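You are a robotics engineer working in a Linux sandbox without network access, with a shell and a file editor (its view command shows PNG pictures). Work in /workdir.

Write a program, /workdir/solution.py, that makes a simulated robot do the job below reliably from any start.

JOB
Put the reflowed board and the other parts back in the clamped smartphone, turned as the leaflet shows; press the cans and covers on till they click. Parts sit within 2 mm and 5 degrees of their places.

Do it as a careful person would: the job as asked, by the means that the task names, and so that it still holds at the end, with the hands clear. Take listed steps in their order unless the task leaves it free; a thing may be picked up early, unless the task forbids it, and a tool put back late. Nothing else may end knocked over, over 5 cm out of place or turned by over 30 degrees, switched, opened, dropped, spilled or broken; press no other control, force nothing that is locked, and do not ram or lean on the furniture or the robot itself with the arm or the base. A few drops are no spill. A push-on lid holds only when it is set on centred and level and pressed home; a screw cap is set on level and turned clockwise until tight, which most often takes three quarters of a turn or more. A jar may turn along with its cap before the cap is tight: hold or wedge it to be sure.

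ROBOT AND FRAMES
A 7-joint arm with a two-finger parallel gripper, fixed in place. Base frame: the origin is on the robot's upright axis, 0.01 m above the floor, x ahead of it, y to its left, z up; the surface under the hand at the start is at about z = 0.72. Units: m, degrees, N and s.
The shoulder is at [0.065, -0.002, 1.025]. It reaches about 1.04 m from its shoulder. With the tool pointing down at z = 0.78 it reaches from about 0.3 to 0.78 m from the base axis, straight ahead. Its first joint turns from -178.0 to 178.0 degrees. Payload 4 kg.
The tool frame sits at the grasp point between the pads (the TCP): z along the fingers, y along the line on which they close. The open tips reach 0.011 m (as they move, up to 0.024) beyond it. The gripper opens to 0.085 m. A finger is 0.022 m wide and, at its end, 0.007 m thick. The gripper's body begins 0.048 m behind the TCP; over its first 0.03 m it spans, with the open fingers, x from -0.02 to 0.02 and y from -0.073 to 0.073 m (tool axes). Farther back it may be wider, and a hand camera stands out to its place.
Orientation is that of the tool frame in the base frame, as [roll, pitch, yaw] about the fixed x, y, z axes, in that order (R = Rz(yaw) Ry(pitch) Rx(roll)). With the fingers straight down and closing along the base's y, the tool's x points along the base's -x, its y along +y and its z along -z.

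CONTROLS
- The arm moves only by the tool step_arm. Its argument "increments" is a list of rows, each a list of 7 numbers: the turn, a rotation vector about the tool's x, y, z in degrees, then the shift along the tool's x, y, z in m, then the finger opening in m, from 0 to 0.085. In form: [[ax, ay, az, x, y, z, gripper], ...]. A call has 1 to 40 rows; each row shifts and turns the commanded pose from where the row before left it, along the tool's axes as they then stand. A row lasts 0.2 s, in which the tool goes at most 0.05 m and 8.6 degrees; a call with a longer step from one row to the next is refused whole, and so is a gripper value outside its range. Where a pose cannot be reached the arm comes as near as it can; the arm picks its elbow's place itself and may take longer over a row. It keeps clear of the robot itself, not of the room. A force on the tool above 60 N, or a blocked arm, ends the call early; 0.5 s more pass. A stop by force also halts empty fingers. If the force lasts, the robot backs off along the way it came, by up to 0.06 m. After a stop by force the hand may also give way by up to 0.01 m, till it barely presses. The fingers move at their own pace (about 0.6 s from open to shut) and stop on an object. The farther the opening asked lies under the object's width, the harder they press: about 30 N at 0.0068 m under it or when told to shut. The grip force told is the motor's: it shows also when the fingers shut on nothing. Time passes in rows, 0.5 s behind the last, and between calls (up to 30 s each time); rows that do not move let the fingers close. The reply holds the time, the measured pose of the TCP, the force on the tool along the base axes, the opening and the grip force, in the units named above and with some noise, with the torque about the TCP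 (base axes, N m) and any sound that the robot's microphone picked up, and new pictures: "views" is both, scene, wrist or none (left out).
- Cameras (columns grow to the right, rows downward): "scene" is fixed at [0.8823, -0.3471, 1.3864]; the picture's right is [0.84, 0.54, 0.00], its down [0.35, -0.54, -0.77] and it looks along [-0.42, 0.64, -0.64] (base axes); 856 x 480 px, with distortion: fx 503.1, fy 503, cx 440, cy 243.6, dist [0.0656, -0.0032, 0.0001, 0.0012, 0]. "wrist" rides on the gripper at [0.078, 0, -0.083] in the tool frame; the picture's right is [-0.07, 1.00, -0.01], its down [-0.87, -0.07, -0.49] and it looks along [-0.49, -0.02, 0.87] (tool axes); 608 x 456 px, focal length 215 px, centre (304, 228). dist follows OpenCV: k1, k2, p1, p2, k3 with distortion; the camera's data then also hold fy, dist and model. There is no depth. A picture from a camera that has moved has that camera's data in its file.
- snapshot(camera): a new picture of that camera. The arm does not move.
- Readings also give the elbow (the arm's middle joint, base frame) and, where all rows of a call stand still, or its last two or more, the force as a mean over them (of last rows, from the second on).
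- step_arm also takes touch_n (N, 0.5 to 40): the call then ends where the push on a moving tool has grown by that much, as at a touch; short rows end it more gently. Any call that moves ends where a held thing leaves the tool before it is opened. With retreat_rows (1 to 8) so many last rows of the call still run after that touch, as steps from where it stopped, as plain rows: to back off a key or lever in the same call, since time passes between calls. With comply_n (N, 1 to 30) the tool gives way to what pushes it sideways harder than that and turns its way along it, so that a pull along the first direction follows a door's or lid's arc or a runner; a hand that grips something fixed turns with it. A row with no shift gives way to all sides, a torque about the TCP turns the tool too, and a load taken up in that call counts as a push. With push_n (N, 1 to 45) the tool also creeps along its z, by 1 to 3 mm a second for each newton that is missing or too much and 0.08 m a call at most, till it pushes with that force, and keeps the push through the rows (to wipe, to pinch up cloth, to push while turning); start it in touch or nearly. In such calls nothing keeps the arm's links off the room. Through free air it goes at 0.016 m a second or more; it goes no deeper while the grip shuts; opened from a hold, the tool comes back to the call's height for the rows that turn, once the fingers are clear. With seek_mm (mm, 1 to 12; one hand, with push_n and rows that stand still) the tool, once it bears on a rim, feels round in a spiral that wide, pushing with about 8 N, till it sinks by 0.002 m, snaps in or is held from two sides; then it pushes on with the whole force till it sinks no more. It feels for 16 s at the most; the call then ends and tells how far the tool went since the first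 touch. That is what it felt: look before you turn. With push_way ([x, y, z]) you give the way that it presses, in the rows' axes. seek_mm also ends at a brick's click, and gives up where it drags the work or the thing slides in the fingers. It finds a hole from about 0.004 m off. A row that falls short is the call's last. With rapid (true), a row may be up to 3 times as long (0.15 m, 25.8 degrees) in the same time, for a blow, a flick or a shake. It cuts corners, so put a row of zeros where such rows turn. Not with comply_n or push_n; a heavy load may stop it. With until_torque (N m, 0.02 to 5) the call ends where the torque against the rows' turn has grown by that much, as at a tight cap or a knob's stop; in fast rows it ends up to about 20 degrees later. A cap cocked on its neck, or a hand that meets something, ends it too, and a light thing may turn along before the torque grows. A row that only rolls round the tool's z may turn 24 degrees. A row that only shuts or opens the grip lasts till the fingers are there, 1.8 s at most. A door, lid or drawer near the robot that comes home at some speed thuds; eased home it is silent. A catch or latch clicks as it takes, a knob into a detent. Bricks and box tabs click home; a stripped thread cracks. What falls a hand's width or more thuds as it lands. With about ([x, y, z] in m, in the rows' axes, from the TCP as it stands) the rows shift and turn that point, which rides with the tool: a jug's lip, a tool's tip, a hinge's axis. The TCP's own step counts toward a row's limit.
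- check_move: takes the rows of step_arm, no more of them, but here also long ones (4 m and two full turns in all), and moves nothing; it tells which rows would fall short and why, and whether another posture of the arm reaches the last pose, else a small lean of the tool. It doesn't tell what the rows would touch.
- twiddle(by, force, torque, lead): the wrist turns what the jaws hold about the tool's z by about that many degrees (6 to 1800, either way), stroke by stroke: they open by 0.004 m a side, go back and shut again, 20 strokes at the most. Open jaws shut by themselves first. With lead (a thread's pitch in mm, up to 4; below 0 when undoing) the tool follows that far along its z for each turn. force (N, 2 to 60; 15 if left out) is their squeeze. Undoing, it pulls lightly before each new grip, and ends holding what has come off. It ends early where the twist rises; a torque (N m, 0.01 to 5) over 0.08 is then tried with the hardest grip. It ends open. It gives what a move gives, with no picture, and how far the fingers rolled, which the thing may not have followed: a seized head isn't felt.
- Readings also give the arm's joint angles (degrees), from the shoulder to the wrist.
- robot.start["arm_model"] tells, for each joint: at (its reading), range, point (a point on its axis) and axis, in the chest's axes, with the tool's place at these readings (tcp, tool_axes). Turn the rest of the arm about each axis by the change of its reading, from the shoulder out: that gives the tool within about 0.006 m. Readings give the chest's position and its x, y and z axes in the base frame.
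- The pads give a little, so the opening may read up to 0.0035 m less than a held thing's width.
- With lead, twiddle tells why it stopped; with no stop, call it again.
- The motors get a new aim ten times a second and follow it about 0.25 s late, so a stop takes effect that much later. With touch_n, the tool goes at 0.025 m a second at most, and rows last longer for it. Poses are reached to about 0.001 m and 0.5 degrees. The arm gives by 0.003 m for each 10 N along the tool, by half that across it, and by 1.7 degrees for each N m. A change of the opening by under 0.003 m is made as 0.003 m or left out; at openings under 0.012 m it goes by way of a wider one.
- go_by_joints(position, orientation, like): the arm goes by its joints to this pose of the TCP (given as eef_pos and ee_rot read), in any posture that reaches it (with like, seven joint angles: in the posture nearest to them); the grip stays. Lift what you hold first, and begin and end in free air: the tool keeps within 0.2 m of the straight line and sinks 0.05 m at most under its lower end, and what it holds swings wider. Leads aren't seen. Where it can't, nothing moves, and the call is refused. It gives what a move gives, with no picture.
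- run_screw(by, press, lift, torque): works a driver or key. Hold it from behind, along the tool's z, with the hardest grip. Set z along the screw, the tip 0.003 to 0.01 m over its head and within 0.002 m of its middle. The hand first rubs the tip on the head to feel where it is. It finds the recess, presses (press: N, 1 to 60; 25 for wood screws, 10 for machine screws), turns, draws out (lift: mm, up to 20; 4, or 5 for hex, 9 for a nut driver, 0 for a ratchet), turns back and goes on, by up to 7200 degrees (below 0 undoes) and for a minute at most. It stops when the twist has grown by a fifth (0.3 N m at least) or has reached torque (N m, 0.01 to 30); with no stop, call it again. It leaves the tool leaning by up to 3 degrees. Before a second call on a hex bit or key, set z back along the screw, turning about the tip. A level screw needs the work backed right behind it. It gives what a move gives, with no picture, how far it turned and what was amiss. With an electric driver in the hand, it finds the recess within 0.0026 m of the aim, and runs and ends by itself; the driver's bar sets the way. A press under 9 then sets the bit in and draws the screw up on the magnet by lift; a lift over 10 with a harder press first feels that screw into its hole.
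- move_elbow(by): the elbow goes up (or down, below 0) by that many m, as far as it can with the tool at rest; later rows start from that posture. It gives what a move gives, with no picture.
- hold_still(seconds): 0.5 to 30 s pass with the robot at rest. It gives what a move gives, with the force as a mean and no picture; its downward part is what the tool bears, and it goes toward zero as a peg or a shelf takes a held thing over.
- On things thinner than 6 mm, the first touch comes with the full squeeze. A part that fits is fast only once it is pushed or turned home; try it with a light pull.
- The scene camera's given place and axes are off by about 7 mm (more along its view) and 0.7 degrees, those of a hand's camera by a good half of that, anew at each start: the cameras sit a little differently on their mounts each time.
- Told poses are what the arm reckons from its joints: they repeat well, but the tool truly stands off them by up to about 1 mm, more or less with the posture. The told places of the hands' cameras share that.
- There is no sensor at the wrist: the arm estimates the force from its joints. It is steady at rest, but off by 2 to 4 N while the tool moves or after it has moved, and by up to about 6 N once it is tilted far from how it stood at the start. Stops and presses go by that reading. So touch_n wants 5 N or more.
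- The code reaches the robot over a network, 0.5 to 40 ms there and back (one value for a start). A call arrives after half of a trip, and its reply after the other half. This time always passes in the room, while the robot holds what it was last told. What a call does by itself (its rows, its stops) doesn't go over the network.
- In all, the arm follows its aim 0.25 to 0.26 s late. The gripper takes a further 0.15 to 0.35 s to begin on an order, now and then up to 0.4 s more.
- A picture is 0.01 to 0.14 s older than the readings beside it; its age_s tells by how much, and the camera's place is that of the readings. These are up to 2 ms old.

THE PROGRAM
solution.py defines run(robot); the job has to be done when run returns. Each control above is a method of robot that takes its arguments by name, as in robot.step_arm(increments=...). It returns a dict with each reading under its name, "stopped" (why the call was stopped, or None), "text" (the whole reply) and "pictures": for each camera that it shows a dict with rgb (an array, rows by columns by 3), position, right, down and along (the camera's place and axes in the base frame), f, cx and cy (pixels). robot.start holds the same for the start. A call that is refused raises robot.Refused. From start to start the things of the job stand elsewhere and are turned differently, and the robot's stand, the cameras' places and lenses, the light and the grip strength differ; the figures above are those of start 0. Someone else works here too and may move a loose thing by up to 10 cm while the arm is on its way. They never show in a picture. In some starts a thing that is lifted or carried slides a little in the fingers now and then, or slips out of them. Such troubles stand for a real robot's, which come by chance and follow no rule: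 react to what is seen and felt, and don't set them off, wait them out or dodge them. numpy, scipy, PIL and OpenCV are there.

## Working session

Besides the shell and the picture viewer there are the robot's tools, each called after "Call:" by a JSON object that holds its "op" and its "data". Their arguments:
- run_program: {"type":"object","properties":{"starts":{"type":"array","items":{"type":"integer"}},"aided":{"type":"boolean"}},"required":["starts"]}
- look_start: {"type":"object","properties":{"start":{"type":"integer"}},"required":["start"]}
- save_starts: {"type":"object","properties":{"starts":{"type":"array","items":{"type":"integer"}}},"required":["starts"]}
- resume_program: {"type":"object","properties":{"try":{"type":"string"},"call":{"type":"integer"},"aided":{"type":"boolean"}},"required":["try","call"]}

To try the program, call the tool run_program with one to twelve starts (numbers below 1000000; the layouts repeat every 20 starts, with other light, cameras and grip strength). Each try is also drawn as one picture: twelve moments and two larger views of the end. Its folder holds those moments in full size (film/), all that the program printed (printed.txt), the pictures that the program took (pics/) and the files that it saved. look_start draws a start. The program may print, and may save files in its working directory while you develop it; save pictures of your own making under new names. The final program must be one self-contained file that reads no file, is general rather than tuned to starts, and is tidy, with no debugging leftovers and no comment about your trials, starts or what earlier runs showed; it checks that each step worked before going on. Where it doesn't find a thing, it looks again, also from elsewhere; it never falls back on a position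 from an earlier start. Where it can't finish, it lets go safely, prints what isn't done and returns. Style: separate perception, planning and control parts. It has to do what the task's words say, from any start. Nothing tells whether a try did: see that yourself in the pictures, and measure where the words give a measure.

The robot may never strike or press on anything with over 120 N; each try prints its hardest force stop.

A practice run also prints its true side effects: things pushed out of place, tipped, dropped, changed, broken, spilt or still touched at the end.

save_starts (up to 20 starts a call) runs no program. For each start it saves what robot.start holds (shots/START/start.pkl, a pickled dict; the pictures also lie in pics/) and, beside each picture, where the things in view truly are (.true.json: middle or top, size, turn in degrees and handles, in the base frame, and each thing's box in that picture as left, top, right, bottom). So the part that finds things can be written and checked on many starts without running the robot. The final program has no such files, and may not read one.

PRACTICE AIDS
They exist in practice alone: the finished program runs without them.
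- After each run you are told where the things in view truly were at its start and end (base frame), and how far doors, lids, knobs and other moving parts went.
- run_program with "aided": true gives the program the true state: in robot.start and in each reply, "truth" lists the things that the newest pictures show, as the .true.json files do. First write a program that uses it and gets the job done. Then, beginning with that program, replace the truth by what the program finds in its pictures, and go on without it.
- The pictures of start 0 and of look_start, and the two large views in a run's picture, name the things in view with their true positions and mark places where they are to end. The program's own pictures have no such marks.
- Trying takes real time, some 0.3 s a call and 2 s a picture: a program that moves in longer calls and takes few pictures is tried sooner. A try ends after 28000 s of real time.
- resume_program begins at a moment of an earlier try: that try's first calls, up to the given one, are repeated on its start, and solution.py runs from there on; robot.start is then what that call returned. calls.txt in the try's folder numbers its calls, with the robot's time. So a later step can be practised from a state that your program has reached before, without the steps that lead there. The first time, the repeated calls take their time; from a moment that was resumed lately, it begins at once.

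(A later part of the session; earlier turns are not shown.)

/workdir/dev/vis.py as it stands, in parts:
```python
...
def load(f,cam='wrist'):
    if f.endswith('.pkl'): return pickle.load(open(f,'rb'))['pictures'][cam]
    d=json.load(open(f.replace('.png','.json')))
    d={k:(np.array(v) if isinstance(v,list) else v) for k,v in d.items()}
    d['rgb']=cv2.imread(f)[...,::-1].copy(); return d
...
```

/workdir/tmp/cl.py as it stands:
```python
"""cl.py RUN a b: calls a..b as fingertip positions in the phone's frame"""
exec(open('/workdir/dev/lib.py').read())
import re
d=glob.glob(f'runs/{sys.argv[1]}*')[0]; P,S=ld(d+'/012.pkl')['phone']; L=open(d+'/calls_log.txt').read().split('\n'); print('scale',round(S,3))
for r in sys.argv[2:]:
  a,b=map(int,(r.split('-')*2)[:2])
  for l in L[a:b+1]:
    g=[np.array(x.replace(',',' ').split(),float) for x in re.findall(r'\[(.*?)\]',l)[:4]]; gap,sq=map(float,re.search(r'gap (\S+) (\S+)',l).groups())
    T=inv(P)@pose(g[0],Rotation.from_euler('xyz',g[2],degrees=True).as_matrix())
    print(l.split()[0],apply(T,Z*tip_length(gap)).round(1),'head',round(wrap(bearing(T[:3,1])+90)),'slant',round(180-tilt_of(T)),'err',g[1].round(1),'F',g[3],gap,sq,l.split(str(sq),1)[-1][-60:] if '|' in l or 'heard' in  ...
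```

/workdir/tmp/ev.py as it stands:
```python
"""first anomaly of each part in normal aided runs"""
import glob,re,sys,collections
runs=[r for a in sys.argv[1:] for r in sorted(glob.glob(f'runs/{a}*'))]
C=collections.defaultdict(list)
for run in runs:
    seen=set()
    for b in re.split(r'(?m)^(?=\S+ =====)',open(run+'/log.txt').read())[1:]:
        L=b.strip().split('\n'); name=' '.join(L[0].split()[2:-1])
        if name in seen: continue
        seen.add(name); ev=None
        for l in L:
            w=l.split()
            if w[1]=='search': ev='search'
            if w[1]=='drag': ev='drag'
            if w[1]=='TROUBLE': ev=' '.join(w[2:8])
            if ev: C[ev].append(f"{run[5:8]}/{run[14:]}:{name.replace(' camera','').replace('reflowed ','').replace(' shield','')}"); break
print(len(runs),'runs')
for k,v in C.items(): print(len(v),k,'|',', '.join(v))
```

Call:
{"op": "run_program", "data": {"starts": [150,156,157,158,159,160,161,162,163,164,165,166], "aided": true}}

```text
start 150: the program ran to its end; ended at 1059 s after 895 calls; force stops 0; side effects: none; picture: runs/049_start150/film.png
truly, at the start (base frame, m): reflowed main board middle [0.682, 0.223, 0.75], turned 53.0 degrees; main camera middle [0.611, 0.219, 0.751], turned -95.0 degrees; wide camera middle [0.623, 0.273, 0.751], turned -95.0 degrees; macro camera middle [0.634, 0.324, 0.751], turned -110.0 degrees; selfie camera middle [0.645, 0.378, 0.75], turned 74.0 degrees; earpiece middle [0.588, 0.392, 0.75], turned 90.0 degrees; coin motor middle [0.577, 0.337, 0.75], turned -102.0 degrees; audio jack middle [0.566, 0.285, 0.75], turned -16.0 degrees; loudspeaker middle [0.559, 0.238, 0.75], turned -108.0 degrees; port board middle [0.488, 0.253, 0.75],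 turned -93.0 degrees; phone battery middle [0.702, -0.108, 0.75], turned -98.0 degrees; card tray middle [0.516, -0.085, 0.749], turned -94.0 degrees; large shield can middle [0.69, 0.285, 0.747], turned 83.0 degrees; small shield can middle [0.704, 0.348, 0.747], turned -13.0 degrees; board cover middle [0.599, -0.101, 0.747], turned 97.0 degrees; lower cover middle [0.509, 0.349, 0.747], turned 84.0 degrees
truly, at the end (base frame, m): back cover middle [0.608, 0.078, 0.767], turned -91.0 degrees; blue parts board middle [0.593, 0.308, 0.741], turned -102.0 degrees; blue parts board middle [0.616, -0.158, 0.741], turned -94.0 degrees; leaflet middle [0.884, 0.04, 0.87], turned -91.0 degrees

start 156: the program ran to its end; ended at 1123 s after 932 calls; force stops 0; side effects: none; picture: runs/049_start156/film.png
truly, at the start (base frame, m): reflowed main board middle [0.47, 0.444, 0.749], turned -63.0 degrees; main camera middle [0.426, 0.401, 0.75], turned 151.0 degrees; wide camera middle [0.397, 0.446, 0.75], turned 129.0 degrees; macro camera middle [0.371, 0.482, 0.75], turned 100.0 degrees; earpiece middle [0.298, 0.494, 0.749], turned -47.0 degrees; audio jack middle [0.355, 0.415, 0.749], turned -172.0 degrees; loudspeaker middle [0.381, 0.372, 0.749], turned -64.0 degrees; port board middle [0.329, 0.342, 0.749], turned 151.0 degrees; phone battery middle [0.729, 0.281, 0.749], turned 148.0 degrees; card tray middle [0.61, 0.145, 0.748], turned 147.0 degrees; large shield can middle [0.435, 0.498, 0.747], turned 131.0 degrees; small shield can middle [0.399, 0.549, 0.747], turned -153.0 degrees; board cover middle [0.665, 0.204, 0.746], turned -33.0 degrees; lower cover middle [0.276, 0.412, 0.746], turned -49.0 degrees; back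 cover middle [0.827, 0.093, 0.741], turned -14.0 degrees; blue parts board middle [0.357, 0.444, 0.74], turned -55.0 degrees
truly, at the end (base frame, m): card tray middle [0.592, 0.332, 0.759], turned -43.0 degrees; back cover middle [0.552, 0.32, 0.765], turned -43.0 degrees; blue parts board middle [0.358, 0.442, 0.74], turned -56.0 degrees; blue parts board middle [0.719, 0.187, 0.74], turned -39.0 degrees; leaflet middle [0.747, 0.504, 0.871], turned -43.0 degrees

start 157: the program ran to its end; ended at 1009 s after 875 calls; force stops 0; side effects: none; picture: runs/049_start157/film.png
truly, at the start (base frame, m): reflowed main board middle [0.443, 0.562, 0.749], turned -18.0 degrees; main camera middle [0.426, 0.494, 0.75], turned -35.0 degrees; wide camera middle [0.332, 0.54, 0.75], turned -2.0 degrees; audio jack middle [0.36, 0.466, 0.749], turned 64.0 degrees; loudspeaker middle [0.404, 0.446, 0.749], turned -23.0 degrees; port board middle [0.371, 0.387, 0.749], turned -12.0 degrees; phone battery middle [0.694, 0.327, 0.749], turned 159.0 degrees; card tray middle [0.575, 0.182, 0.748], turned -51.0 degrees; large shield can middle [0.381, 0.585, 0.747], turned 161.0 degrees; small shield can middle [0.322, 0.609, 0.747], turned -116.0 degrees; board cover middle [0.631, 0.247, 0.746], turned -37.0 degrees; lower cover middle [0.286, 0.422, 0.746], turned 169.0 degrees; back cover middle [0.604, 0.097, 0.742], turned -125.0 degrees; blue parts board middle [0.684, 0.223, 0.74], turned -39.0 degrees
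truly, at the end (base frame, m): card tray middle [0.558, 0.384, 0.76], turned -42.0 degrees; back cover middle [0.518, 0.371, 0.766], turned -42.0 degrees; blue parts board middle [0.34, 0.494, 0.74], turned -23.0 degrees; blue parts board middle [0.684, 0.223, 0.74], turned -39.0 degrees; leaflet middle [0.7, 0.582, 0.859], turned -45.0 degrees

start 158: the program ran to its end; ended at 1508 s after 1169 calls; force stops 0; side effects: none; picture: runs/049_start158/film.png
truly, at the start (base frame, m): reflowed main board middle [0.485, 0.5, 0.748], turned 148.0 degrees; main camera middle [0.414, 0.486, 0.75], turned -13.0 degrees; loudspeaker middle [0.413, 0.406, 0.749], turned 146.0 degrees; port board middle [0.36, 0.368, 0.748], turned 143.0 degrees; phone battery middle [0.69, 0.333, 0.749], turned -51.0 degrees; card tray middle [0.561, 0.197, 0.747], turned -64.0 degrees; large shield can middle [0.437, 0.546, 0.746], turned 140.0 degrees; small shield can middle [0.392, 0.591, 0.746], turned -138.0 degrees; board cover middle [0.62, 0.258, 0.746], turned -43.0 degrees; lower cover middle [0.294, 0.429, 0.746], turned 148.0 degrees; back cover middle [0.685, 0.074, 0.74], turned 78.0 degrees; blue parts board middle [0.368, 0.477, 0.74], turned -45.0 degrees
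truly, at the end (base frame, m): card tray middle [0.561, 0.382, 0.759], turned -38.0 degrees; back cover middle [0.521, 0.366, 0.765], turned -38.0 degrees; blue parts board middle [0.369, 0.477, 0.74], turned -45.0 degrees; blue parts board middle [0.678, 0.231, 0.74], turned -44.0 degrees; leaflet middle [0.644, 0.635, 0.859], turned -39.0 degrees

start 159: the program ran to its end; ended at 1239 s after 1033 calls; force stops 0; side effects: none; picture: runs/049_start159/film.png
truly, at the start (base frame, m): reflowed main board middle [0.382, 0.548, 0.754], turned -43.0 degrees; main camera middle [0.313, 0.518, 0.756], turned 0.0 degrees; wide camera middle [0.357, 0.489, 0.756], turned -51.0 degrees; earpiece middle [0.195, 0.536, 0.755], turned 118.0 degrees; audio jack middle [0.278, 0.474, 0.755], turned 50.0 degrees; loudspeaker middle [0.324, 0.438, 0.755], turned -43.0 degrees; port board middle [0.272, 0.387, 0.755], turned 138.0 degrees; phone battery middle [0.651, 0.355, 0.755], turned 141.0 degrees; card tray middle [0.496, 0.247, 0.754], turned 103.0 degrees; large shield can middle [0.329, 0.588, 0.752], turned 150.0 degrees; small shield can middle [0.274, 0.627, 0.752], turned -121.0 degrees; board cover middle [0.572, 0.288, 0.752], turned 129.0 degrees; lower cover middle [0.195, 0.447, 0.752], turned -25.0 degrees; back cover middle [0.671, 0.212, 0.751], turned 119.0 degrees; blue parts board middle [0.269, 0.507, 0.746], turned -36.0 degrees
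truly, at the end (base frame, m): back cover middle [0.47, 0.394, 0.772], turned -40.0 degrees; blue parts board middle [0.623, 0.259, 0.746], turned -52.0 degrees; blue parts board middle [0.27, 0.506, 0.746], turned -36.0 degrees; leaflet middle [0.658, 0.616, 0.862], turned -41.0 degrees

start 160: the program ran to its end; ended at 1077 s after 890 calls; force stops 0; side effects: none; picture: runs/049_start160/film.png
truly, at the start (base frame, m): reflowed main board middle [0.435, 0.513, 0.736], turned -33.0 degrees; main camera middle [0.365, 0.483, 0.738], turned 130.0 degrees; wide camera middle [0.407, 0.455, 0.737], turned -39.0 degrees; macro camera middle [0.288, 0.477, 0.737], turned -34.0 degrees; audio jack middle [0.33, 0.443, 0.737], turned -140.0 degrees; loudspeaker middle [0.377, 0.407, 0.737], turned 145.0 degrees; port board middle [0.325, 0.357, 0.736], turned -27.0 degrees; phone battery middle [0.697, 0.306, 0.737], turned 150.0 degrees; card tray middle [0.565, 0.169, 0.735], turned 111.0 degrees; large shield can middle [0.383, 0.555, 0.734], turned 147.0 degrees; small shield can middle [0.331, 0.596, 0.734], turned -126.0 degrees; board cover middle [0.624, 0.228, 0.734], turned 122.0 degrees; lower cover middle [0.248, 0.416, 0.734], turned -25.0 degrees; back cover middle [0.764, 0.104, 0.728], turned 131.0 degrees; blue parts board middle [0.683, 0.202, 0.727], turned -44.0 degrees; blue parts board middle [0.321, 0.475, 0.727], turned -38.0 degrees
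truly, at the end (base frame, m): card tray middle [0.58, 0.377, 0.747], turned -39.0 degrees; back cover middle [0.538, 0.36, 0.754], turned -39.0 degrees; blue parts board middle [0.683, 0.202, 0.727], turned -44.0 degrees; blue parts board middle [0.321, 0.475, 0.727], turned -38.0 degrees; leaflet middle [0.715, 0.555, 0.86], turned -42.0 degrees

start 161: the program ran to its end; ended at 1068 s after 899 calls; force stops 0; side effects: none; picture: runs/049_start161/film.png
truly, at the start (base frame, m): reflowed main board middle [0.648, 0.274, 0.753], turned 61.0 degrees; main camera middle [0.587, 0.263, 0.754], turned -89.0 degrees; wide camera middle [0.589, 0.315, 0.754], turned -99.0 degrees; macro camera middle [0.59, 0.36, 0.754], turned -99.0 degrees; earpiece middle [0.535, 0.311, 0.753], turned 88.0 degrees; audio jack middle [0.54, 0.413, 0.753], turned 34.0 degrees; loudspeaker middle [0.535, 0.267, 0.753], turned -78.0 degrees; port board middle [0.475, 0.277, 0.753], turned -76.0 degrees; phone battery middle [0.675, -0.024, 0.753], turned -98.0 degrees; card tray middle [0.504, -0.032, 0.752], turned -82.0 degrees; large shield can middle [0.648, 0.334, 0.751], turned 93.0 degrees; small shield can middle [0.65, 0.395, 0.751], turned 176.0 degrees; board cover middle [0.575, -0.029, 0.75], turned 89.0 degrees; lower cover middle [0.473, 0.354, 0.75], turned 88.0 degrees; back cover middle [0.509, -0.294, 0.742], turned 70.0 degrees; blue parts board middle [0.555, 0.337, 0.745], turned -92.0 degrees
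truly, at the end (base frame, m): card tray middle [0.641, 0.071, 0.763], turned -92.0 degrees; back cover middle [0.606, 0.093, 0.769], turned -92.0 degrees; blue parts board middle [0.605, -0.083, 0.745], turned -83.0 degrees; blue parts board middle [0.555, 0.337, 0.745], turned -92.0 degrees; leaflet middle [0.88, 0.056, 0.88], turned -91.0 degrees

start 162: the program ran to its end; ended at 1499 s after 1176 calls; force stops 0; side effects: none; picture: runs/049_start162/film.png
truly, at the start (base frame, m): reflowed main board middle [0.468, 0.378, 0.752], turned -25.0 degrees; main camera middle [0.437, 0.313, 0.753], turned 131.0 degrees; wide camera middle [0.401, 0.349, 0.753], turned -32.0 degrees; macro camera middle [0.364, 0.383, 0.753], turned -63.0 degrees; selfie camera middle [0.322, 0.417, 0.752], turned 108.0 degrees; earpiece middle [0.286, 0.371, 0.752], turned -31.0 degrees; coin motor middle [0.325, 0.338, 0.752], turned -39.0 degrees; audio jack middle [0.365, 0.305, 0.752], turned 47.0 degrees; loudspeaker middle [0.41, 0.269, 0.752], turned -60.0 degrees; port board middle [0.355, 0.222, 0.752], turned 137.0 degrees; phone battery middle [0.741, 0.09, 0.752], turned 118.0 degrees; card tray middle [0.58, -0.003, 0.751], turned -73.0 degrees; large shield can middle [0.421, 0.413, 0.75], turned -33.0 degrees; small shield can middle [0.371, 0.454, 0.75], turned 54.0 degrees; board cover middle [0.656, 0.043, 0.749], turned 117.0 degrees; lower cover middle [0.287, 0.283, 0.749], turned 142.0 degrees
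truly, at the end (base frame, m): card tray middle [0.607, 0.203, 0.763], turned -51.0 degrees; back cover middle [0.564, 0.196, 0.769], turned -51.0 degrees; blue parts board middle [0.7, 0.003, 0.743], turned -58.0 degrees; blue parts board middle [0.359, 0.338, 0.743], turned -39.0 degrees; leaflet middle [0.696, 0.472, 0.861], turned -52.0 degrees

start 163: the program ran to its end; ended at 1106 s after 920 calls; force stops 0; side effects: none; picture: runs/049_start163/film.png
truly, at the start (base frame, m): reflowed main board middle [0.436, 0.51, 0.745], turned 101.0 degrees; main camera middle [0.407, 0.452, 0.746], turned 118.0 degrees; wide camera middle [0.294, 0.484, 0.746], turned 166.0 degrees; earpiece middle [0.251, 0.519, 0.745], turned -46.0 degrees; audio jack middle [0.33, 0.447, 0.745], turned -139.0 degrees; loudspeaker middle [0.37, 0.413, 0.745], turned 154.0 degrees; port board middle [0.311, 0.367, 0.745], turned 149.0 degrees; phone battery middle [0.665, 0.319, 0.745], turned -12.0 degrees; card tray middle [0.567, 0.156, 0.744], turned 158.0 degrees; large shield can middle [0.393, 0.554, 0.743], turned 141.0 degrees; small shield can middle [0.346, 0.599, 0.743], turned 36.0 degrees; board cover middle [0.614, 0.226, 0.742], turned 172.0 degrees; lower cover middle [0.246, 0.432, 0.742], turned -44.0 degrees; back cover middle [0.609, 0.052, 0.736], turned 52.0 degrees; blue parts board middle [0.324, 0.482, 0.736], turned -44.0 degrees
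truly, at the end (base frame, m): card tray middle [0.553, 0.378, 0.756], turned -39.0 degrees; back cover middle [0.512, 0.363, 0.762], turned -40.0 degrees; blue parts board middle [0.324, 0.482, 0.736], turned -44.0 degrees; blue parts board middle [0.673, 0.215, 0.736], turned -30.0 degrees; leaflet middle [0.654, 0.614, 0.859], turned -41.0 degrees

start 164: the program ran to its end; ended at 1111 s after 901 calls; force stops 0; side effects: none; picture: runs/049_start164/film.png
truly, at the start (base frame, m): reflowed main board middle [0.342, 0.415, 0.751], turned 117.0 degrees; main camera middle [0.268, 0.34, 0.752], turned -29.0 degrees; wide camera middle [0.279, 0.41, 0.752], turned -48.0 degrees; macro camera middle [0.247, 0.443, 0.752], turned 102.0 degrees; selfie camera middle [0.208, 0.413, 0.751], turned -62.0 degrees; earpiece middle [0.238, 0.377, 0.751], turned -50.0 degrees; coin motor middle [0.216, 0.482, 0.751], turned -26.0 degrees; audio jack middle [0.176, 0.448, 0.751], turned 50.0 degrees; loudspeaker middle [0.309, 0.375, 0.751], turned 110.0 degrees; port board middle [0.213, 0.308, 0.751], turned 122.0 degrees; phone battery middle [0.585, 0.157, 0.752], turned -22.0 degrees; card tray middle [0.452, 0.06, 0.75], turned -75.0 degrees; large shield can middle [0.305, 0.463, 0.749], turned -48.0 degrees; small shield can middle [0.268, 0.508, 0.749], turned -136.0 degrees; board cover middle [0.512, 0.098, 0.749], turned -73.0 degrees; lower cover middle [0.164, 0.371, 0.749], turned 138.0 degrees
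truly, at the end (base frame, m): back cover middle [0.446, 0.286, 0.766], turned -44.0 degrees; blue parts board middle [0.239, 0.406, 0.743], turned -51.0 degrees; blue parts board middle [0.556, 0.069, 0.743], turned -54.0 degrees; leaflet middle [0.659, 0.438, 0.875], turned -44.0 degrees

start 165: the program ran to its end; ended at 1114 s after 890 calls; force stops 0; side effects: none; picture: runs/049_start165/film.png
truly, at the start (base frame, m): reflowed main board middle [0.544, 0.504, 0.751], turned 170.0 degrees; main camera middle [0.516, 0.455, 0.753], turned -59.0 degrees; wide camera middle [0.478, 0.487, 0.752], turned -34.0 degrees; loudspeaker middle [0.484, 0.417, 0.752], turned 147.0 degrees; port board middle [0.432, 0.374, 0.751], turned -179.0 degrees; phone battery middle [0.788, 0.184, 0.752], turned 104.0 degrees; card tray middle [0.616, 0.159, 0.75], turned -72.0 degrees; large shield can middle [0.498, 0.547, 0.749], turned -39.0 degrees; board cover middle [0.697, 0.166, 0.749], turned 101.0 degrees; lower cover middle [0.368, 0.428, 0.749], turned 143.0 degrees; back cover middle [0.796, 0.013, 0.744], turned 89.0 degrees; blue parts board middle [0.724, 0.12, 0.743], turned -77.0 degrees
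truly, at the end (base frame, m): back cover middle [0.611, 0.323, 0.767], turned -47.0 degrees; leaflet middle [0.867, 0.451, 0.87], turned -49.0 degrees; blue parts board middle [0.437, 0.478, 0.743], turned -41.0 degrees; blue parts board middle [0.724, 0.119, 0.743], turned -77.0 degrees

start 166: the program ran to its end; ended at 3971 s after 2737 calls; force stops 0; side effects: ph selfie on the floor; picture: runs/049_start166/film.png
truly, at the start (base frame, m): reflowed main board middle [0.454, 0.564, 0.75], turned -35.0 degrees; main camera middle [0.448, 0.505, 0.751], turned -56.0 degrees; wide camera middle [0.403, 0.526, 0.751], turned -180.0 degrees; macro camera middle [0.357, 0.55, 0.751], turned -34.0 degrees; earpiece middle [0.291, 0.524, 0.75], turned -10.0 degrees; coin motor middle [0.313, 0.572, 0.75], turned 162.0 degrees; audio jack middle [0.377, 0.48, 0.75], turned 60.0 degrees; loudspeaker middle [0.42, 0.461, 0.75], turned -9.0 degrees; port board middle [0.39, 0.404, 0.75], turned 1.0 degrees; phone battery middle [0.668, 0.276, 0.751], turned 155.0 degrees; card tray middle [0.532, 0.159, 0.749], turned -45.0 degrees; large shield can middle [0.405, 0.592, 0.748], turned 155.0 degrees; small shield can middle [0.35, 0.62, 0.748], turned 52.0 degrees; board cover middle [0.601, 0.209, 0.748], turned -61.0 degrees; lower cover middle [0.307, 0.442, 0.748], turned 154.0 degrees; back cover middle [0.684, 0.136, 0.747], turned 146.0 degrees
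truly, at the end (base frame, m): main camera middle [0.569, 0.397, 0.765], turned -45.0 degrees; wide camera middle [0.559, 0.387, 0.765], turned 135.0 degrees; macro camera middle [0.55, 0.378, 0.765], turned -46.0 degrees; earpiece middle [0.599, 0.372, 0.764], turned -47.0 degrees; audio jack middle [0.484, 0.319, 0.764], turned -45.0 degrees; loudspeaker middle [0.518, 0.286, 0.764], turned -46.0 degrees; phone battery middle [0.533, 0.331, 0.764], turned -46.0 degrees; card tray middle [0.583, 0.351, 0.76], turned -46.0 degrees; board cover middle [0.576, 0.361, 0.766], turned -45.0 degrees; lower cover middle [0.5, 0.304, 0.766], turned 135.0 degrees; back cover middle [0.685, 0.136, 0.747], turned 146.0 degrees; blue parts board middle [0.648, 0.184, 0.742], turned -44.0 degrees; leaflet middle [0.856, 0.368, 0.865], turned -52.0 degrees; blue parts board middle [0.364, 0.508, 0.742], turned -26.0 degrees
Not done: the selfie camera is not fitted, because the fingers did not get hold of it.
Not done: the back cover is not fitted, because the selfie camera is missing under it.
```

```bash
cd /workdir; export OMP_NUM_THREADS=1; python tmp/ev.py 049 | cut -c1-230; python dev/lg.py 049_start166 -p selfie | cut -c1-200 | grep -v earlier | head -24
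```

```text
12 runs
2 it is not to be seen | 049/158:macro, 049/158:port board
4 drag | 049/159:coin motor, 049/161:wide, 049/163:audio jack, 049/165:port board
3 it slipped out of the fingers | 049/162:large can, 049/162:phone battery, 049/166:selfie
1 the fingers did not get hold | 049/164:back cover
## 049_start166 35 attempts
334/56 ===== selfie camera 30.675
336/57 recognise selfie camera [0.34 0.91 32 0.73 0.72 0.46] [-0.3 -0.3 0.3 -1.4 0.1 0]
336/57 grasp [0 3.5 23.28] 90 lean 0 depth 4.259 cost 4.213
340/59 measure 0.688 112 [-0.1 -0.6 -0.3 -1 0 0] level -16.644
349/59 gripped [0.22 -0.05 -0.17 0 -0 -0.09] -0.213 35.
350/59   ! stopped in row 2: the held thing left the tool; the commanded pose is now the measured one
352/59 TROUBLE it slipped out of the fingers
353/59 opened 3.5 0.1 [2 1.3 0.9]
355/59 ===== selfie camera 31.069
359/61 lens 0.636 [58.25 -19.5 -2]
359/61 search [0.42 0.91 54 0.6 0.59 0.51] [-0.1 0.7 4.2 40 179.7 0]
375/69 mat [0.19 -0.12 0]
375/69 mat [0.07 -0.12 0]
375/69 pinch 68. 103.345 to 10. 67.685 tilt 180. 102. depth 3.719
391/69 gripped [-0.78 0.3 -0.19 0.02 -0.2 -0.13] -0.213 36.7
404/69 release [-0.23 0.27 0.79] 36.9
405/69 opened 6.1 0 [-0.5 -1.1 3.7]
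408/69 ===== selfie camera 34.723
412/71 lens 0.811 [-16.25 -56.75 -2]
412/71 search [0.39 0.7 57 0.66 0.65 0.4] [-0.9 2.1 4.1 -37.2 90.1 90]
428/79 mat [0.18 -0.14 0]
428/79 mat [0.1 -0.03 0]
428/79 pinch 0 -111.475 to 68. -37.204 tilt 90. 22. depth 6.913
```

```bash
cd /workdir && python dev/lg.py 049_start166 -p selfie | cut -c1-200 | grep -v earlier | sed -n 24,50p; python tmp/cl.py 049_start166 428-462 | cut -c1-170
```

```text
428/79 pinch 0 -111.475 to 68. -37.204 tilt 90. 22. depth 6.913
436/79 touched -0.76 [0.3 -0.3 0.3]
440/79 gripped [-0.04 -1.13 0.56 0 -0.1 0.02] -0.213 36.1
453/79 release [-0.36 0.15 0.05] 35.6
454/79 opened 6.1 0.1 [1.9 -0.4 1.4]
461/79 ===== selfie camera 38.41
465/81 lens 1.085 [-54.5 -37.75 0]
465/81 search [0.45 0.94 68 0.66 0.65 0.57] [0 0.1 3.9 10.8 177.3 180]
481/89 mat [0.04 -0.06 0]
481/89 mat [0.08 -0.15 0]
481/89 pinch 68. -35.586 to 10. -65.638 tilt 180. 102. depth 3.719
493/89 touched -0.876 [1.5 -1.1 2.2]
497/89 gripped [-0.65 0.11 0.47 0.1 0.2 0.08] -0.213 35.4
510/89 release [-0.2 -0.14 1.68] 36.
511/89 opened 6.1 0 [-0.2 1.4 3.6]
514/89 ===== selfie camera 42.16
518/91 lens 0.669 [-23.25 -13.75 -2]
518/91 search [0.36 0.88 78 0.58 0.57 0.49] [-1.5 0.4 4.7 -18.1 89.6 90]
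534/99 mat [0.08 -0.07 0]
534/99 mat [0.07 0 0]
534/99 pinch 0 104.069 to 68. 69.669 tilt 90. 22. depth 6.913
542/99 touched -0.66 [0 -0.9 2.1]
547/99 gripped [-0.37 0.23 0.46 0.2 -0 -0.19] -1.713 0
547/99 TROUBLE the fingers did not get hold of it
548/99 opened 3.2 0 [1.7 0.3 1.5]
551/99 ===== selfie camera 45.695
555/101 lens 0.659 [40 17.75 2]
scale 0.988
428 [170.2  17.4  77.8] head 66 slant 0 err [ 0.5  0.1 -0.1] F [ 0.   0.4 -0.3] 85.3 0.2 
429 [-209.5   90.3   73.6] head -12 slant 0 err [-213.1  322.3   -4.6] F [ 0.5 -0.1  1. ] 85.3 0.0 
430 [-210.    90.1   59.6] head -12 slant 0 err [-0.4  0.3 -0.4] F [-0.5 -0.3  0.7] 18.8 0.0 
431 [-209.2   90.    -7.5] head -12 slant 0 err [ 0.2 -0.3 -0.3] F [0.6 0.3 1.4] 18.8 0.0 
432 [-209.3   90.1  -10.1] head -12 slant 0 err [ 0.1 -0.2 -0.1] F [1.4 1.7 0.5] 18.8 0.0 
433 [-209.4   90.6  -12.7] head -12 slant 0 err [0.4 0.2 0.1] F [ 0.1  0.7 -0.3] 18.8 0.0 
434 [-209.4   90.7  -15.9] head -12 slant 0 err [ 0.5  0.3 -0.3] F [0.9 0.1 0.5] 18.8 0.1 
435 [-209.3   91.2  -16. ] head -12 slant 0 err [0.9 0.5 2.4] F [ 0.  -1.2  3.4] 18.8 0.0 
436 [-209.4   90.9  -15.9] head -12 slant 0 err [-0.3 -0.2 -0.2] F [ 0.3 -0.3  0.3] 18.8 0.1 
437 [-209.4   91.2  -15.9] head -12 slant 0 err [ 0.   0.  -0.1] F [ 0.6 -0.1 -0.4] 15.7 0.2 
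438 [-209.4   91.2  -16. ] head -12 slant 0 err [ 0.   0.  -0.1] F [-0.5 -0.5  0.4] 11.6 0.0 
439 [-209.4   91.2  -16.1] head -12 slant 0 err [ 0.   0.  -0.1] F [-0.4 -0.5 -0.3] 7.5 0.0 
440 [-209.4   91.2  -16. ] head -12 slant 0 err [0. 0. 0.] F [-0.2 -0.5 -0.3] 6.7 36.1 
441 [-209.3   91.   -10.1] head -12 slant 0 err [-0.1 -0.2 -0.1] F [1.7 0.7 0.3] 6.7 35.9 
442 [-209.2   91.2   60.1] head -12 slant 0 err [ 0.1 -0.   0. ] F [-0.3  0.   0.4] 6.7 35.7 
443 [-227.7   79.1   59.4] head 64 slant 0 err [-21.5   4.8  -0.7] F [0.8 1.4 0.3] 6.7 36.3 
444 [-370.3  132.6   61.6] head 75 slant 23 err [-61.9 129.7  -0.1] F [ 1.5 -0.2  0. ] 6.7 36.2 
445 [-439.2  169.6   66.2] head 82 slant 43 err [-25.1  68.8   0.2] F [-0.6  0.4  0.3] 6.7 36.0 
446 [-388.4  177.5   70.4] head 80 slant 56 err [ 33.  -31.4   0.1] F [1.6 1.8 0.2] 6.7 36.2 
447 [-218.3  100.    74.6] head 64 slant 68 err [  54.3 -166.8   -0.3] F [ 2.5  2.3 -0.7] 6.7 35.9 
448 [-218.2  100.    74.4] head 64 slant 68 err [ 0.3  0.6 -0.5] F [ 2.5  2.4 -0.7] 6.7 36.3 
449 [-217.9   99.9    5.6] head 64 slant 68 err [-0.2  0.1 -0.5] F [1.2 1.  2. ] 6.7 36.2 
450 [-217.6  100.     3.2] head 64 slant 68 err [ 0.1 -0.1 -0.3] F [1.3 1.3 1. ] 6.7 35.6 
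451 [-217.7  100.     1. ] head 64 slant 68 err [-0.1 -0.   0. ] F [1.3 2.3 2.4] 6.7 36.1 
452 [-217.6  100.4   -1.4] head 64 slant 68 err [0.4 0.2 0.2] F [0.4 1.4 2.4] 6.7 35.9 
453 [-218.1  100.2   -4. ] head 64 slant 68 err [-0.2  0.4  0.1] F [ 1.9 -0.4  1.5] 6.7 35.6 
454 [-218.1  100.1   -4. ] head 64 slant 68 err [-0.2  0.4 -0. ] F [ 1.9 -0.4  1.4] 12.8 0.1 
455 [-218.    99.8    1.3] head 64 slant 68 err [-0.1 -0.3 -0.7] F [ 1.8 -0.4  1.1] 12.8 0.1 
456 [-218.3  100.1   75.9] head 64 slant 68 err [-0.   0.1  0.6] F [-0.4  0.8  1.6] 12.8 0.1 
457 [-386.4  178.7   72. ] head 80 slant 56 err [-52.5 166.6   1.1] F [ 0.2  1.6 -0.1] 12.8 0.1 
458 [-434.8  171.6   66.9] head 82 slant 42 err [-30.6  30.1  -0.3] F [-0.1 -0.6 -0.1] 12.8 0.1 
459 [-361.6  136.    62.8] head 75 slant 23 err [ 29.8 -70.9   0.1] F [-0.8  0.6 -1. ] 12.8 0.0 
460 [-228.1   80.3   60.5] head 64 slant 0 err [  54.7 -125.    -0. ] F [-0.3  0.9  0.4] 12.8 0.0 
461 [-228.    80.2   73.9] head 64 slant 0 err [ 0.2  0.2 -0.2] F [-0.3  1.4  0.5] 85.3 0.1 
462 [-218.7   78.1   23. ] head 101 slant 0 err [  5.3  -7.9 -51.1] F [-0.7  0.   0.8] 85.3 0.0 
```

```bash
cd /workdir && cat tmp/c.py; python tmp/cl.py 049_start166 535-548 | cut -c1-170; python - <<'EOF'
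import pickle,glob
last=None
for f in sorted(glob.glob('/workdir/runs/049_start166/*.pkl'))[55:110]:
    for t in pickle.load(open(f,'rb'))['truth']:
        if t['name']=='selfie camera':
            s={k:v for k,v in t.items() if k not in('name','box')}
            if s!=last: print(f[-7:-4],s)
            last=s
EOF
```

```text
"""c.py OUT half RUN:n:part ... crops round the true place of a part (or x,y,z)"""
exec(open('/workdir/dev/lib.py').read())
ims=[]; h=float(sys.argv[2])
for a in sys.argv[3:]:
    run,ns,name=a.split(':'); run=glob.glob(f'runs/{run}*')[0]
    for n in map(int,ns.split(',')):
        v=vw(f'{run}/{n:03d}.pkl'); t=None; k=n
        if name=='tip': P=apply(toolof(v.o),(0,0,22))
        elif name[0]=='@': P=[p for p in PARTS if name[1:] in p.name][0].seat_in(Body([],*v.o['phone']))[:3,3]
        else:
            while not t: t=[t for t in ld(f'{run}/{k:03d}.pkl').get('truth',[]) if name in t['name']]; k-=1
            P=1000*np.array(t[0]['centre'])
        c=v.project(P); s=250; k=s/(2*h*215/norm(P-v.eye))
        im=cv2.warpAffine(u8(v.image,.8),np.array([[k,0,s/2-k*c[0]],[0,k,s/2-k*c[1]]]),(s,s),flags=cv2.INTER_CUBIC); cv2.putText(im,str(n),(2,12),0,.4,(0,255,255)); ims.append(im)
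cv2.imwrite(f'tmp/{sys.argv[1]}.png',mont(ims,min(5,len(ims))))
scale 0.988
535 [-234.3   87.    73.5] head -154 slant 0 err [-232.8  337.8   -4.7] F [ 0.6  0.8 -0.6] 85.3 0.0 
536 [-234.2   87.    60.2] head -154 slant 0 err [-0.3  0.4  0.2] F [ 0.6  0.8 -0.7] 18.8 0.0 
537 [-233.4   86.8   -7.2] head -154 slant 0 err [ 0.1 -0.3  0. ] F [-0.1  1.1 -0.4] 18.8 0.1 
538 [-233.3   86.6  -10.2] head -154 slant 0 err [ 0.  -0.5 -0.2] F [-1.2  0.8  0.2] 18.8 0.1 
539 [-234.2   87.   -12.3] head -154 slant 0 err [-0.3  0.4  0.5] F [-1.  -0.2  0.6] 18.8 0.1 
540 [-233.8   86.6  -15.8] head -154 slant 0 err [-0.3 -0.2 -0.2] F [-0.6  0.2  1.1] 18.8 0.3 
541 [-233.8   87.5  -15.9] head -155 slant 0 err [0.3 0.4 2.5] F [-0.2 -1.7  3.6] 18.8 0.2 
542 [-233.6   87.3  -15.8] head -154 slant 0 err [-0.  -0.2 -0.2] F [ 0.  -0.9  2.1] 18.8 0.0 
543 [-233.7   87.3  -15.8] head -154 slant 0 err [-0.  -0.1 -0.1] F [2.  0.4 0.8] 15.9 0.1 
544 [-233.6   87.4  -15.9] head -154 slant 0 err [ 0.1 -0.2 -0.1] F [2.1 0.2 1.1] 11.9 0.0 
545 [-233.6   87.3  -15.9] head -154 slant 0 err [ 0.1 -0.2  0. ] F [1.5 0.5 1.4] 7.5 0.0 
546 [-233.4   87.2  -16. ] head -154 slant 0 err [ 0.1 -0.4 -0.1] F [1.7 0.3 1.4] 5.2 0.1 
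547 [-233.5   87.3  -15.9] head -154 slant 0 err [ 0.1 -0.3  0. ] F [1.8 0.3 1.5] 5.2 0.0 
548 [-233.4   87.2  -15.9] head -154 slant 0 err [ 0.1 -0.4  0. ] F [1.7 0.3 1.5] 8.4 0.0 
056 {'centre': [0.333, 0.502, 0.75], 'size': [0.007, 0.007, 0.004], 'yaw': 165.0, 'tilt': 0, 'foot_top_z': [0.748, 0.752]}
060 {'centre': [0.333, 0.501, 0.75], 'size': [0.007, 0.007, 0.004], 'yaw': 164.0, 'tilt': 0, 'foot_top_z': [0.748, 0.752]}
070 {'centre': [0.455, 0.562, 0.752], 'size': [0.007, 0.007, 0.004], 'yaw': 158.0, 'tilt': 90, 'foot_top_z': [0.748, 0.755]}
080 {'centre': [0.454, 0.564, 0.75], 'size': [0.007, 0.007, 0.004], 'yaw': 18.0, 'tilt': 180, 'foot_top_z': [0.748, 0.752]}
090 {'centre': [0.452, 0.565, 0.752], 'size': [0.007, 0.007, 0.004], 'yaw': 177.0, 'tilt': 90, 'foot_top_z': [0.748, 0.755]}
100 {'centre': [0.456, 0.566, 0.752], 'size': [0.007, 0.007, 0.004], 'yaw': 160.0, 'tilt': 90, 'foot_top_z': [0.748, 0.755]}
110 {'centre': [0.454, 0.565, 0.75], 'size': [0.007, 0.007, 0.004], 'yaw': 94.0, 'tilt': 0, 'foot_top_z': [0.748, 0.752]}
```

```bash
cd /workdir && export OMP_NUM_THREADS=1; python - <<'EOF'
import pickle,glob
last=None
for f in sorted(glob.glob('/workdir/runs/049_start166/*.pkl'))[109:220]:
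    for t in pickle.load(open(f,'rb'))['truth']:
        if t['name']=='selfie camera':
            s=[v for k,v in t.items() if k not in('name','box','size')]
            if s!=last: print(f[-7:-4],s)
            last=s
EOF
python dev/lg.py 049_start166 -p selfie | cut -c1-150 | grep -v -e earlier -e " mat " -e lens -e opened | sed -n 37,80p; python tmp/c.py k123 12 049_start166:57,58,59,60,61,80,81,110,111,100:selfie
```

```text
110 [[0.454, 0.565, 0.75], 94.0, 0, [0.748, 0.752]]
120 [[0.455, 0.562, 0.752], 158.0, 90, [0.748, 0.755]]
596/109 release [0.14 -0.15 1.15] 34.9
604/109 ===== selfie camera 49.741
608/111 search [0.43 0.99 88 0.67 0.66 0.61] [-0.4 0.2 3.2 -2.4 176.4 0]
624/119 pinch 68. 39.022 to 10. 67.685 tilt 180. 102. depth 3.719
636/119 touched -1.176 [-0.2 -0.6 1.9]
640/119 gripped [-1.02 -0.01 0.07 0.1 0.2 -0.04] -0.213 35.7
653/119 release [-0.16 0.03 1.53] 35.9
657/119 ===== selfie camera 53.526
661/121 search [0.34 0.8 50 0.64 0.63 0.42] [-0.8 1.1 4.4 -35.6 88.4 90]
677/129 pinch 0 -109.898 to 68. -37.204 tilt 90. 22. depth 6.913
685/129 touched -0.56 [-0.1 -1 1]
689/129 gripped [-0.06 0.28 0.16 0.1 0.2 0.03] -0.213 35.9
695/129   ! heard: thud, thud stopped: the held thing left the tool; the commanded pose is now the measured one
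696/129   ! heard: thud
697/129 TROUBLE it slipped out of the fingers
704/129 ===== selfie camera 57.825
708/131 search None None
728/141 search [0.19 0.64 85 0.84 0.83 0.33] [-377.4 340.8 733.1 19.3 91.2 90]
732/143 search None None
736/145 search None None
740/147 search None None
744/149 search None None
748/151 search None None
752/153 search None None
756/155 search None None
760/157 search None None
764/159 search None None
768/161 search None None
772/163 search None None
776/165 search None None
780/167 search None None
784/169 search None None
788/171 search None None
792/173 search None None
796/175 search None None
800/177 search None None
804/179 search None None
808/181 search None None
812/183 search None None
816/185 search None None
820/187 search None None
836/195 pinch 63. 0.0847 to 63. -6.638 tilt 90. 90. depth 1.478
851/195 touched -0.689 [1.5 -0.1 0]
855/195 gripped [-0.47 -0.35 0.38 0.07 0.1 -0.24] -3.259 29.3
```

View /workdir/tmp/k123.png

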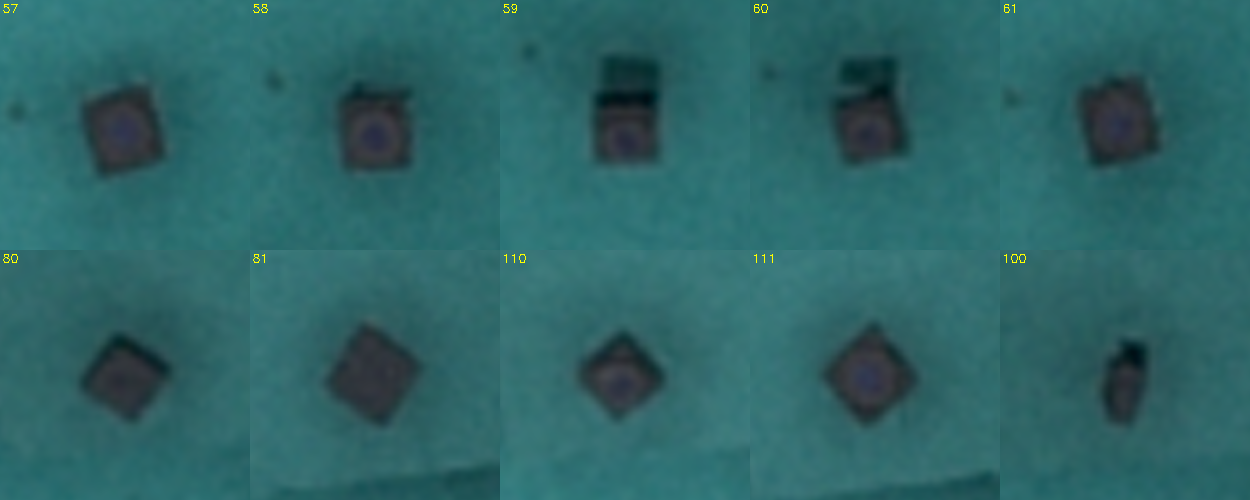

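```bash
cd /workdir; sed -n 1,59p src/15_parts.py; ls runs | cut -c1-3 | uniq | tr '\n' ' '; python dev/lg.py 049_start158 -p macro | cut -c1-170 | grep -v -e earlier -e " mat " | head -40;  python dev/lg.py 049_start158 -p port | cut -c1-170 | grep -v -e earlier -e " mat " | head -30
```

```text
# =============================================================================================
# Shapes: the phone, its parts and the fingers, at nominal size
#
# The phone's frame has y toward the camera end and z = 0 on top of the chassis. A part's frame
# lies in the middle of its foot, turned as the leaflet shows it in the phone.
# =============================================================================================

POCKET_DEPTH = 1.9
PLAY = 0.5
STAND, MAT, BENCH = -16.0, -23.5, -29.0       # heights of the stands on the mats, the mats and the bench
BENCH_TOP = (-480, -212), (480, 160)           # where loose things may lie
CAP_X, CAP_THICKNESS, CAP_WIDTH, CAP_TOP = 13.9, 1.8, 17.5, 2.1   # the card tray's outer cap
FINGER_WIDTH = 22.0


@dataclass(eq=False)
class Part:
    name: str
    kind: str          # "pocket", "can", "cover", "tray" or "back": how it is fitted
    seat: tuple        # its place in the phone's frame
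    size: tuple        # length, width and height of the block that the fingers take
    symmetry: int      # how many turns of it are alike
    prisms: list
    hollow: float = 0.0  # how far it sinks over a narrow stand
    knobs: tuple = ()    # foot and size of other blocks by which it can be lifted

    def pattern(self):
        return Pattern(self.prisms, self.symmetry)

    def patterns(self):
        """How it looks on each face on which it may land after a fall."""
        length, width, height = map(float, self.size)
        edge = X if length >= width else Y
        return ([self.pattern] + [self._rolled(180 * edge, self.symmetry)] * (max(length, width) < 50)
                + [self._rolled(90 * edge) for _ in range(height > 0.25 * min(length, width))])

    def leanings(self):
        """How it looks on end or, if it is large enough, leaning against something."""
        edges = [rot(Z * 90 * quarter) @ X for quarter in range(max(1, 4 // self.symmetry))]
        angles = (22, 40, 65, 90, 115, 140, 158) if self.pattern.radius > 9 else [90] * (self.symmetry < 4)
        patterns = [self._rolled(angle * edge) for edge in edges for angle in angles]
        return [pattern for pattern in patterns if pattern.patches and len(pattern.points) > 8]

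    def _rolled(self, vector, symmetry=1):
        T = turn(*vector)
        points = Body(self.prisms, T).points
        return Pattern(self.prisms, symmetry, pose(-(points.min(0) + np.ptp(points, axis=0) * (0.5, 0.5, 0))) @ T)

    def seat_in(self, phone):
        return phone.pose @ pose(phone.scale * np.array(self.seat))

    def height_on(self, level, phone):
        """The height of its foot when it lies on that level."""
        return phone.pose[2, 3] + phone.scale * (level - self.hollow * (level == STAND))

    @property
002 003 004 005 006 007 008 009 010 011 012 013 014 015 016 017 018 019 020 021 022 023 024 025 026 027 028 029 030 031 032 033 034 035 036 037 038 039 040 041 042 043 044 045 046 047 048 049 ## 049_start158 24 attempts
248/44 ===== macro camera 28.037
250/45 recognise macro camera [0.48 0.86 87 0.76 0.76 0.57] [0.5 -0.2 0.6 -0.8 0.2 0]
250/45 grasp [0 -7 23.23] 90 lean 0 depth 5.42 cost 4.754
254/47 measure 0.931 174 [0.4 -0.2 0.1 -1 0.1 0] level -16.322
264/47 gripped [-0.11 0.11 0.37 -0.1 -0.1 0.06] 0.0629 23.8
268/48 held 0.667 51 [-0.07 0.25 0.4] [0.06 0.11 -0.01]
275/48 release [0.22 0.01 0.15] 23.4
276/48 opened 3.1 0.1 [0.1 0.4 0.2]
283/50 edges 0.31 174 0.428 True
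283/50 inspect 1 1 1 None true [-1.3 0.2 0.1 -0.9 90]
283/50 TROUBLE it is not to be seen face up on its seat
283/50 ===== macro camera 28.91
287/52 search [0.68 0.79 87 0.52 0.62 0.52] [-1.4 0.5 4.4 -2 95.9 90]
303/60 pinch 25. 9.93 to 25. 10.581 tilt 90. 90. depth 6.715
313/60 touched -0.388 [-0.8 0.9 1.8]
317/60 gripped [0.2 -0.22 0.41 -0.05 0 -0.12] 0.88 32.1
330/60 release [0.31 0.02 0.45] 31.9
331/60 opened 5.6 0.1 [-0.3 1.7 0.8]
336/60 ===== macro camera 33.144
340/62 search [0.71 1 50 0.82 0.81 0.71] [3 -2 4.9 -8.1 89.9 90]
356/70 pinch 0 -77.123 to 68. -50.276 tilt 90. 22. depth 8.737
365/70 touched -0.603 [-1.6 0.3 1.7]
370/70 gripped [0.08 -0.67 0.4 -0 0.1 0.06] -3.137 0
370/70 TROUBLE the fingers did not get hold of it
371/70 opened 3.5 0 [-0.9 0.4 0.5]
374/70 ===== macro camera 36.858
378/72 search [0.71 0.98 51 0.81 0.8 0.69] [2.8 -2.7 4.5 -22.6 90 90]
394/80 pinch 0 -97.154 to 68. -50.276 tilt 90. 22. depth 8.737
403/80 touched -0.603 [-0.9 0.1 1.2]
407/80 gripped [0.01 0.3 0.2 0.1 0.2 0.01] 0.0629 25.4
419/80 release [0.33 -0.15 0.51] 25.6
420/80 opened 5.9 0.1 [1.6 4.6 -1.4]
426/80 ===== macro camera 40.738
430/82 search [0.68 1 96 0.85 0.84 0.77] [0.5 -1.1 5.7 -22.9 179 180]
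446/90 pinch 68. -49.968 to 10. -33.893 tilt 180. 102. depth 4.911
457/90 touched -0.947 [1.9 3.9 0.3]
461/90 gripped [-0.55 0.09 0.63 0.06 -0.1 0.02] 0.0629 24.8
473/90 touched 2.225 [-1.4 -1.6 4.4]
474/90 release [0.25 0.16 2.32] 24.6
## 049_start158 24 attempts
712/125 ===== port board 54.773
714/126 recognise port board [0.61 0.84 186 0.81 0.75 0.64] [-0.1 -1.3 0.7 0.2 0.6 0]
714/126 grasp [0 -14.14 20.04] -90 lean 0 depth 5.033 cost 8.103
718/128 measure 0.767 369 [0.8 -0.9 0 -0.8 0.2 0] level -16.362
728/128 gripped [0.26 -0.32 0.17 0.1 -0 -0.06] 0.114 18.6
732/129 held 0.839 143 [0.15 0.1 0.16] [-0.11 -0.88 -0.32]
739/129 release [0.2 -0.21 -0.09] 18.2
740/129 opened 2.8 0 [-1 0.1 2.1]
747/131 edges 0.507 209 0.807 True
747/131 inspect 1 1 1 None true [-1 0.4 0.1 0.1 0]
747/131 TROUBLE it is not to be seen face up on its seat
747/131 ===== port board 55.693
751/133 search [0.69 0.78 178 0.83 0.4 0.75] [0.8 -1.1 -0.6 1.3 2 0]
755/135 edges 0.912 181 0.874 True
755/135 inspect 1 1 1 [0.25 -0.36 -1.05 -1.51 1.08 -0.28] true [-1 0.4 0.1 0.1 0]
763/135 felt -0.103
```

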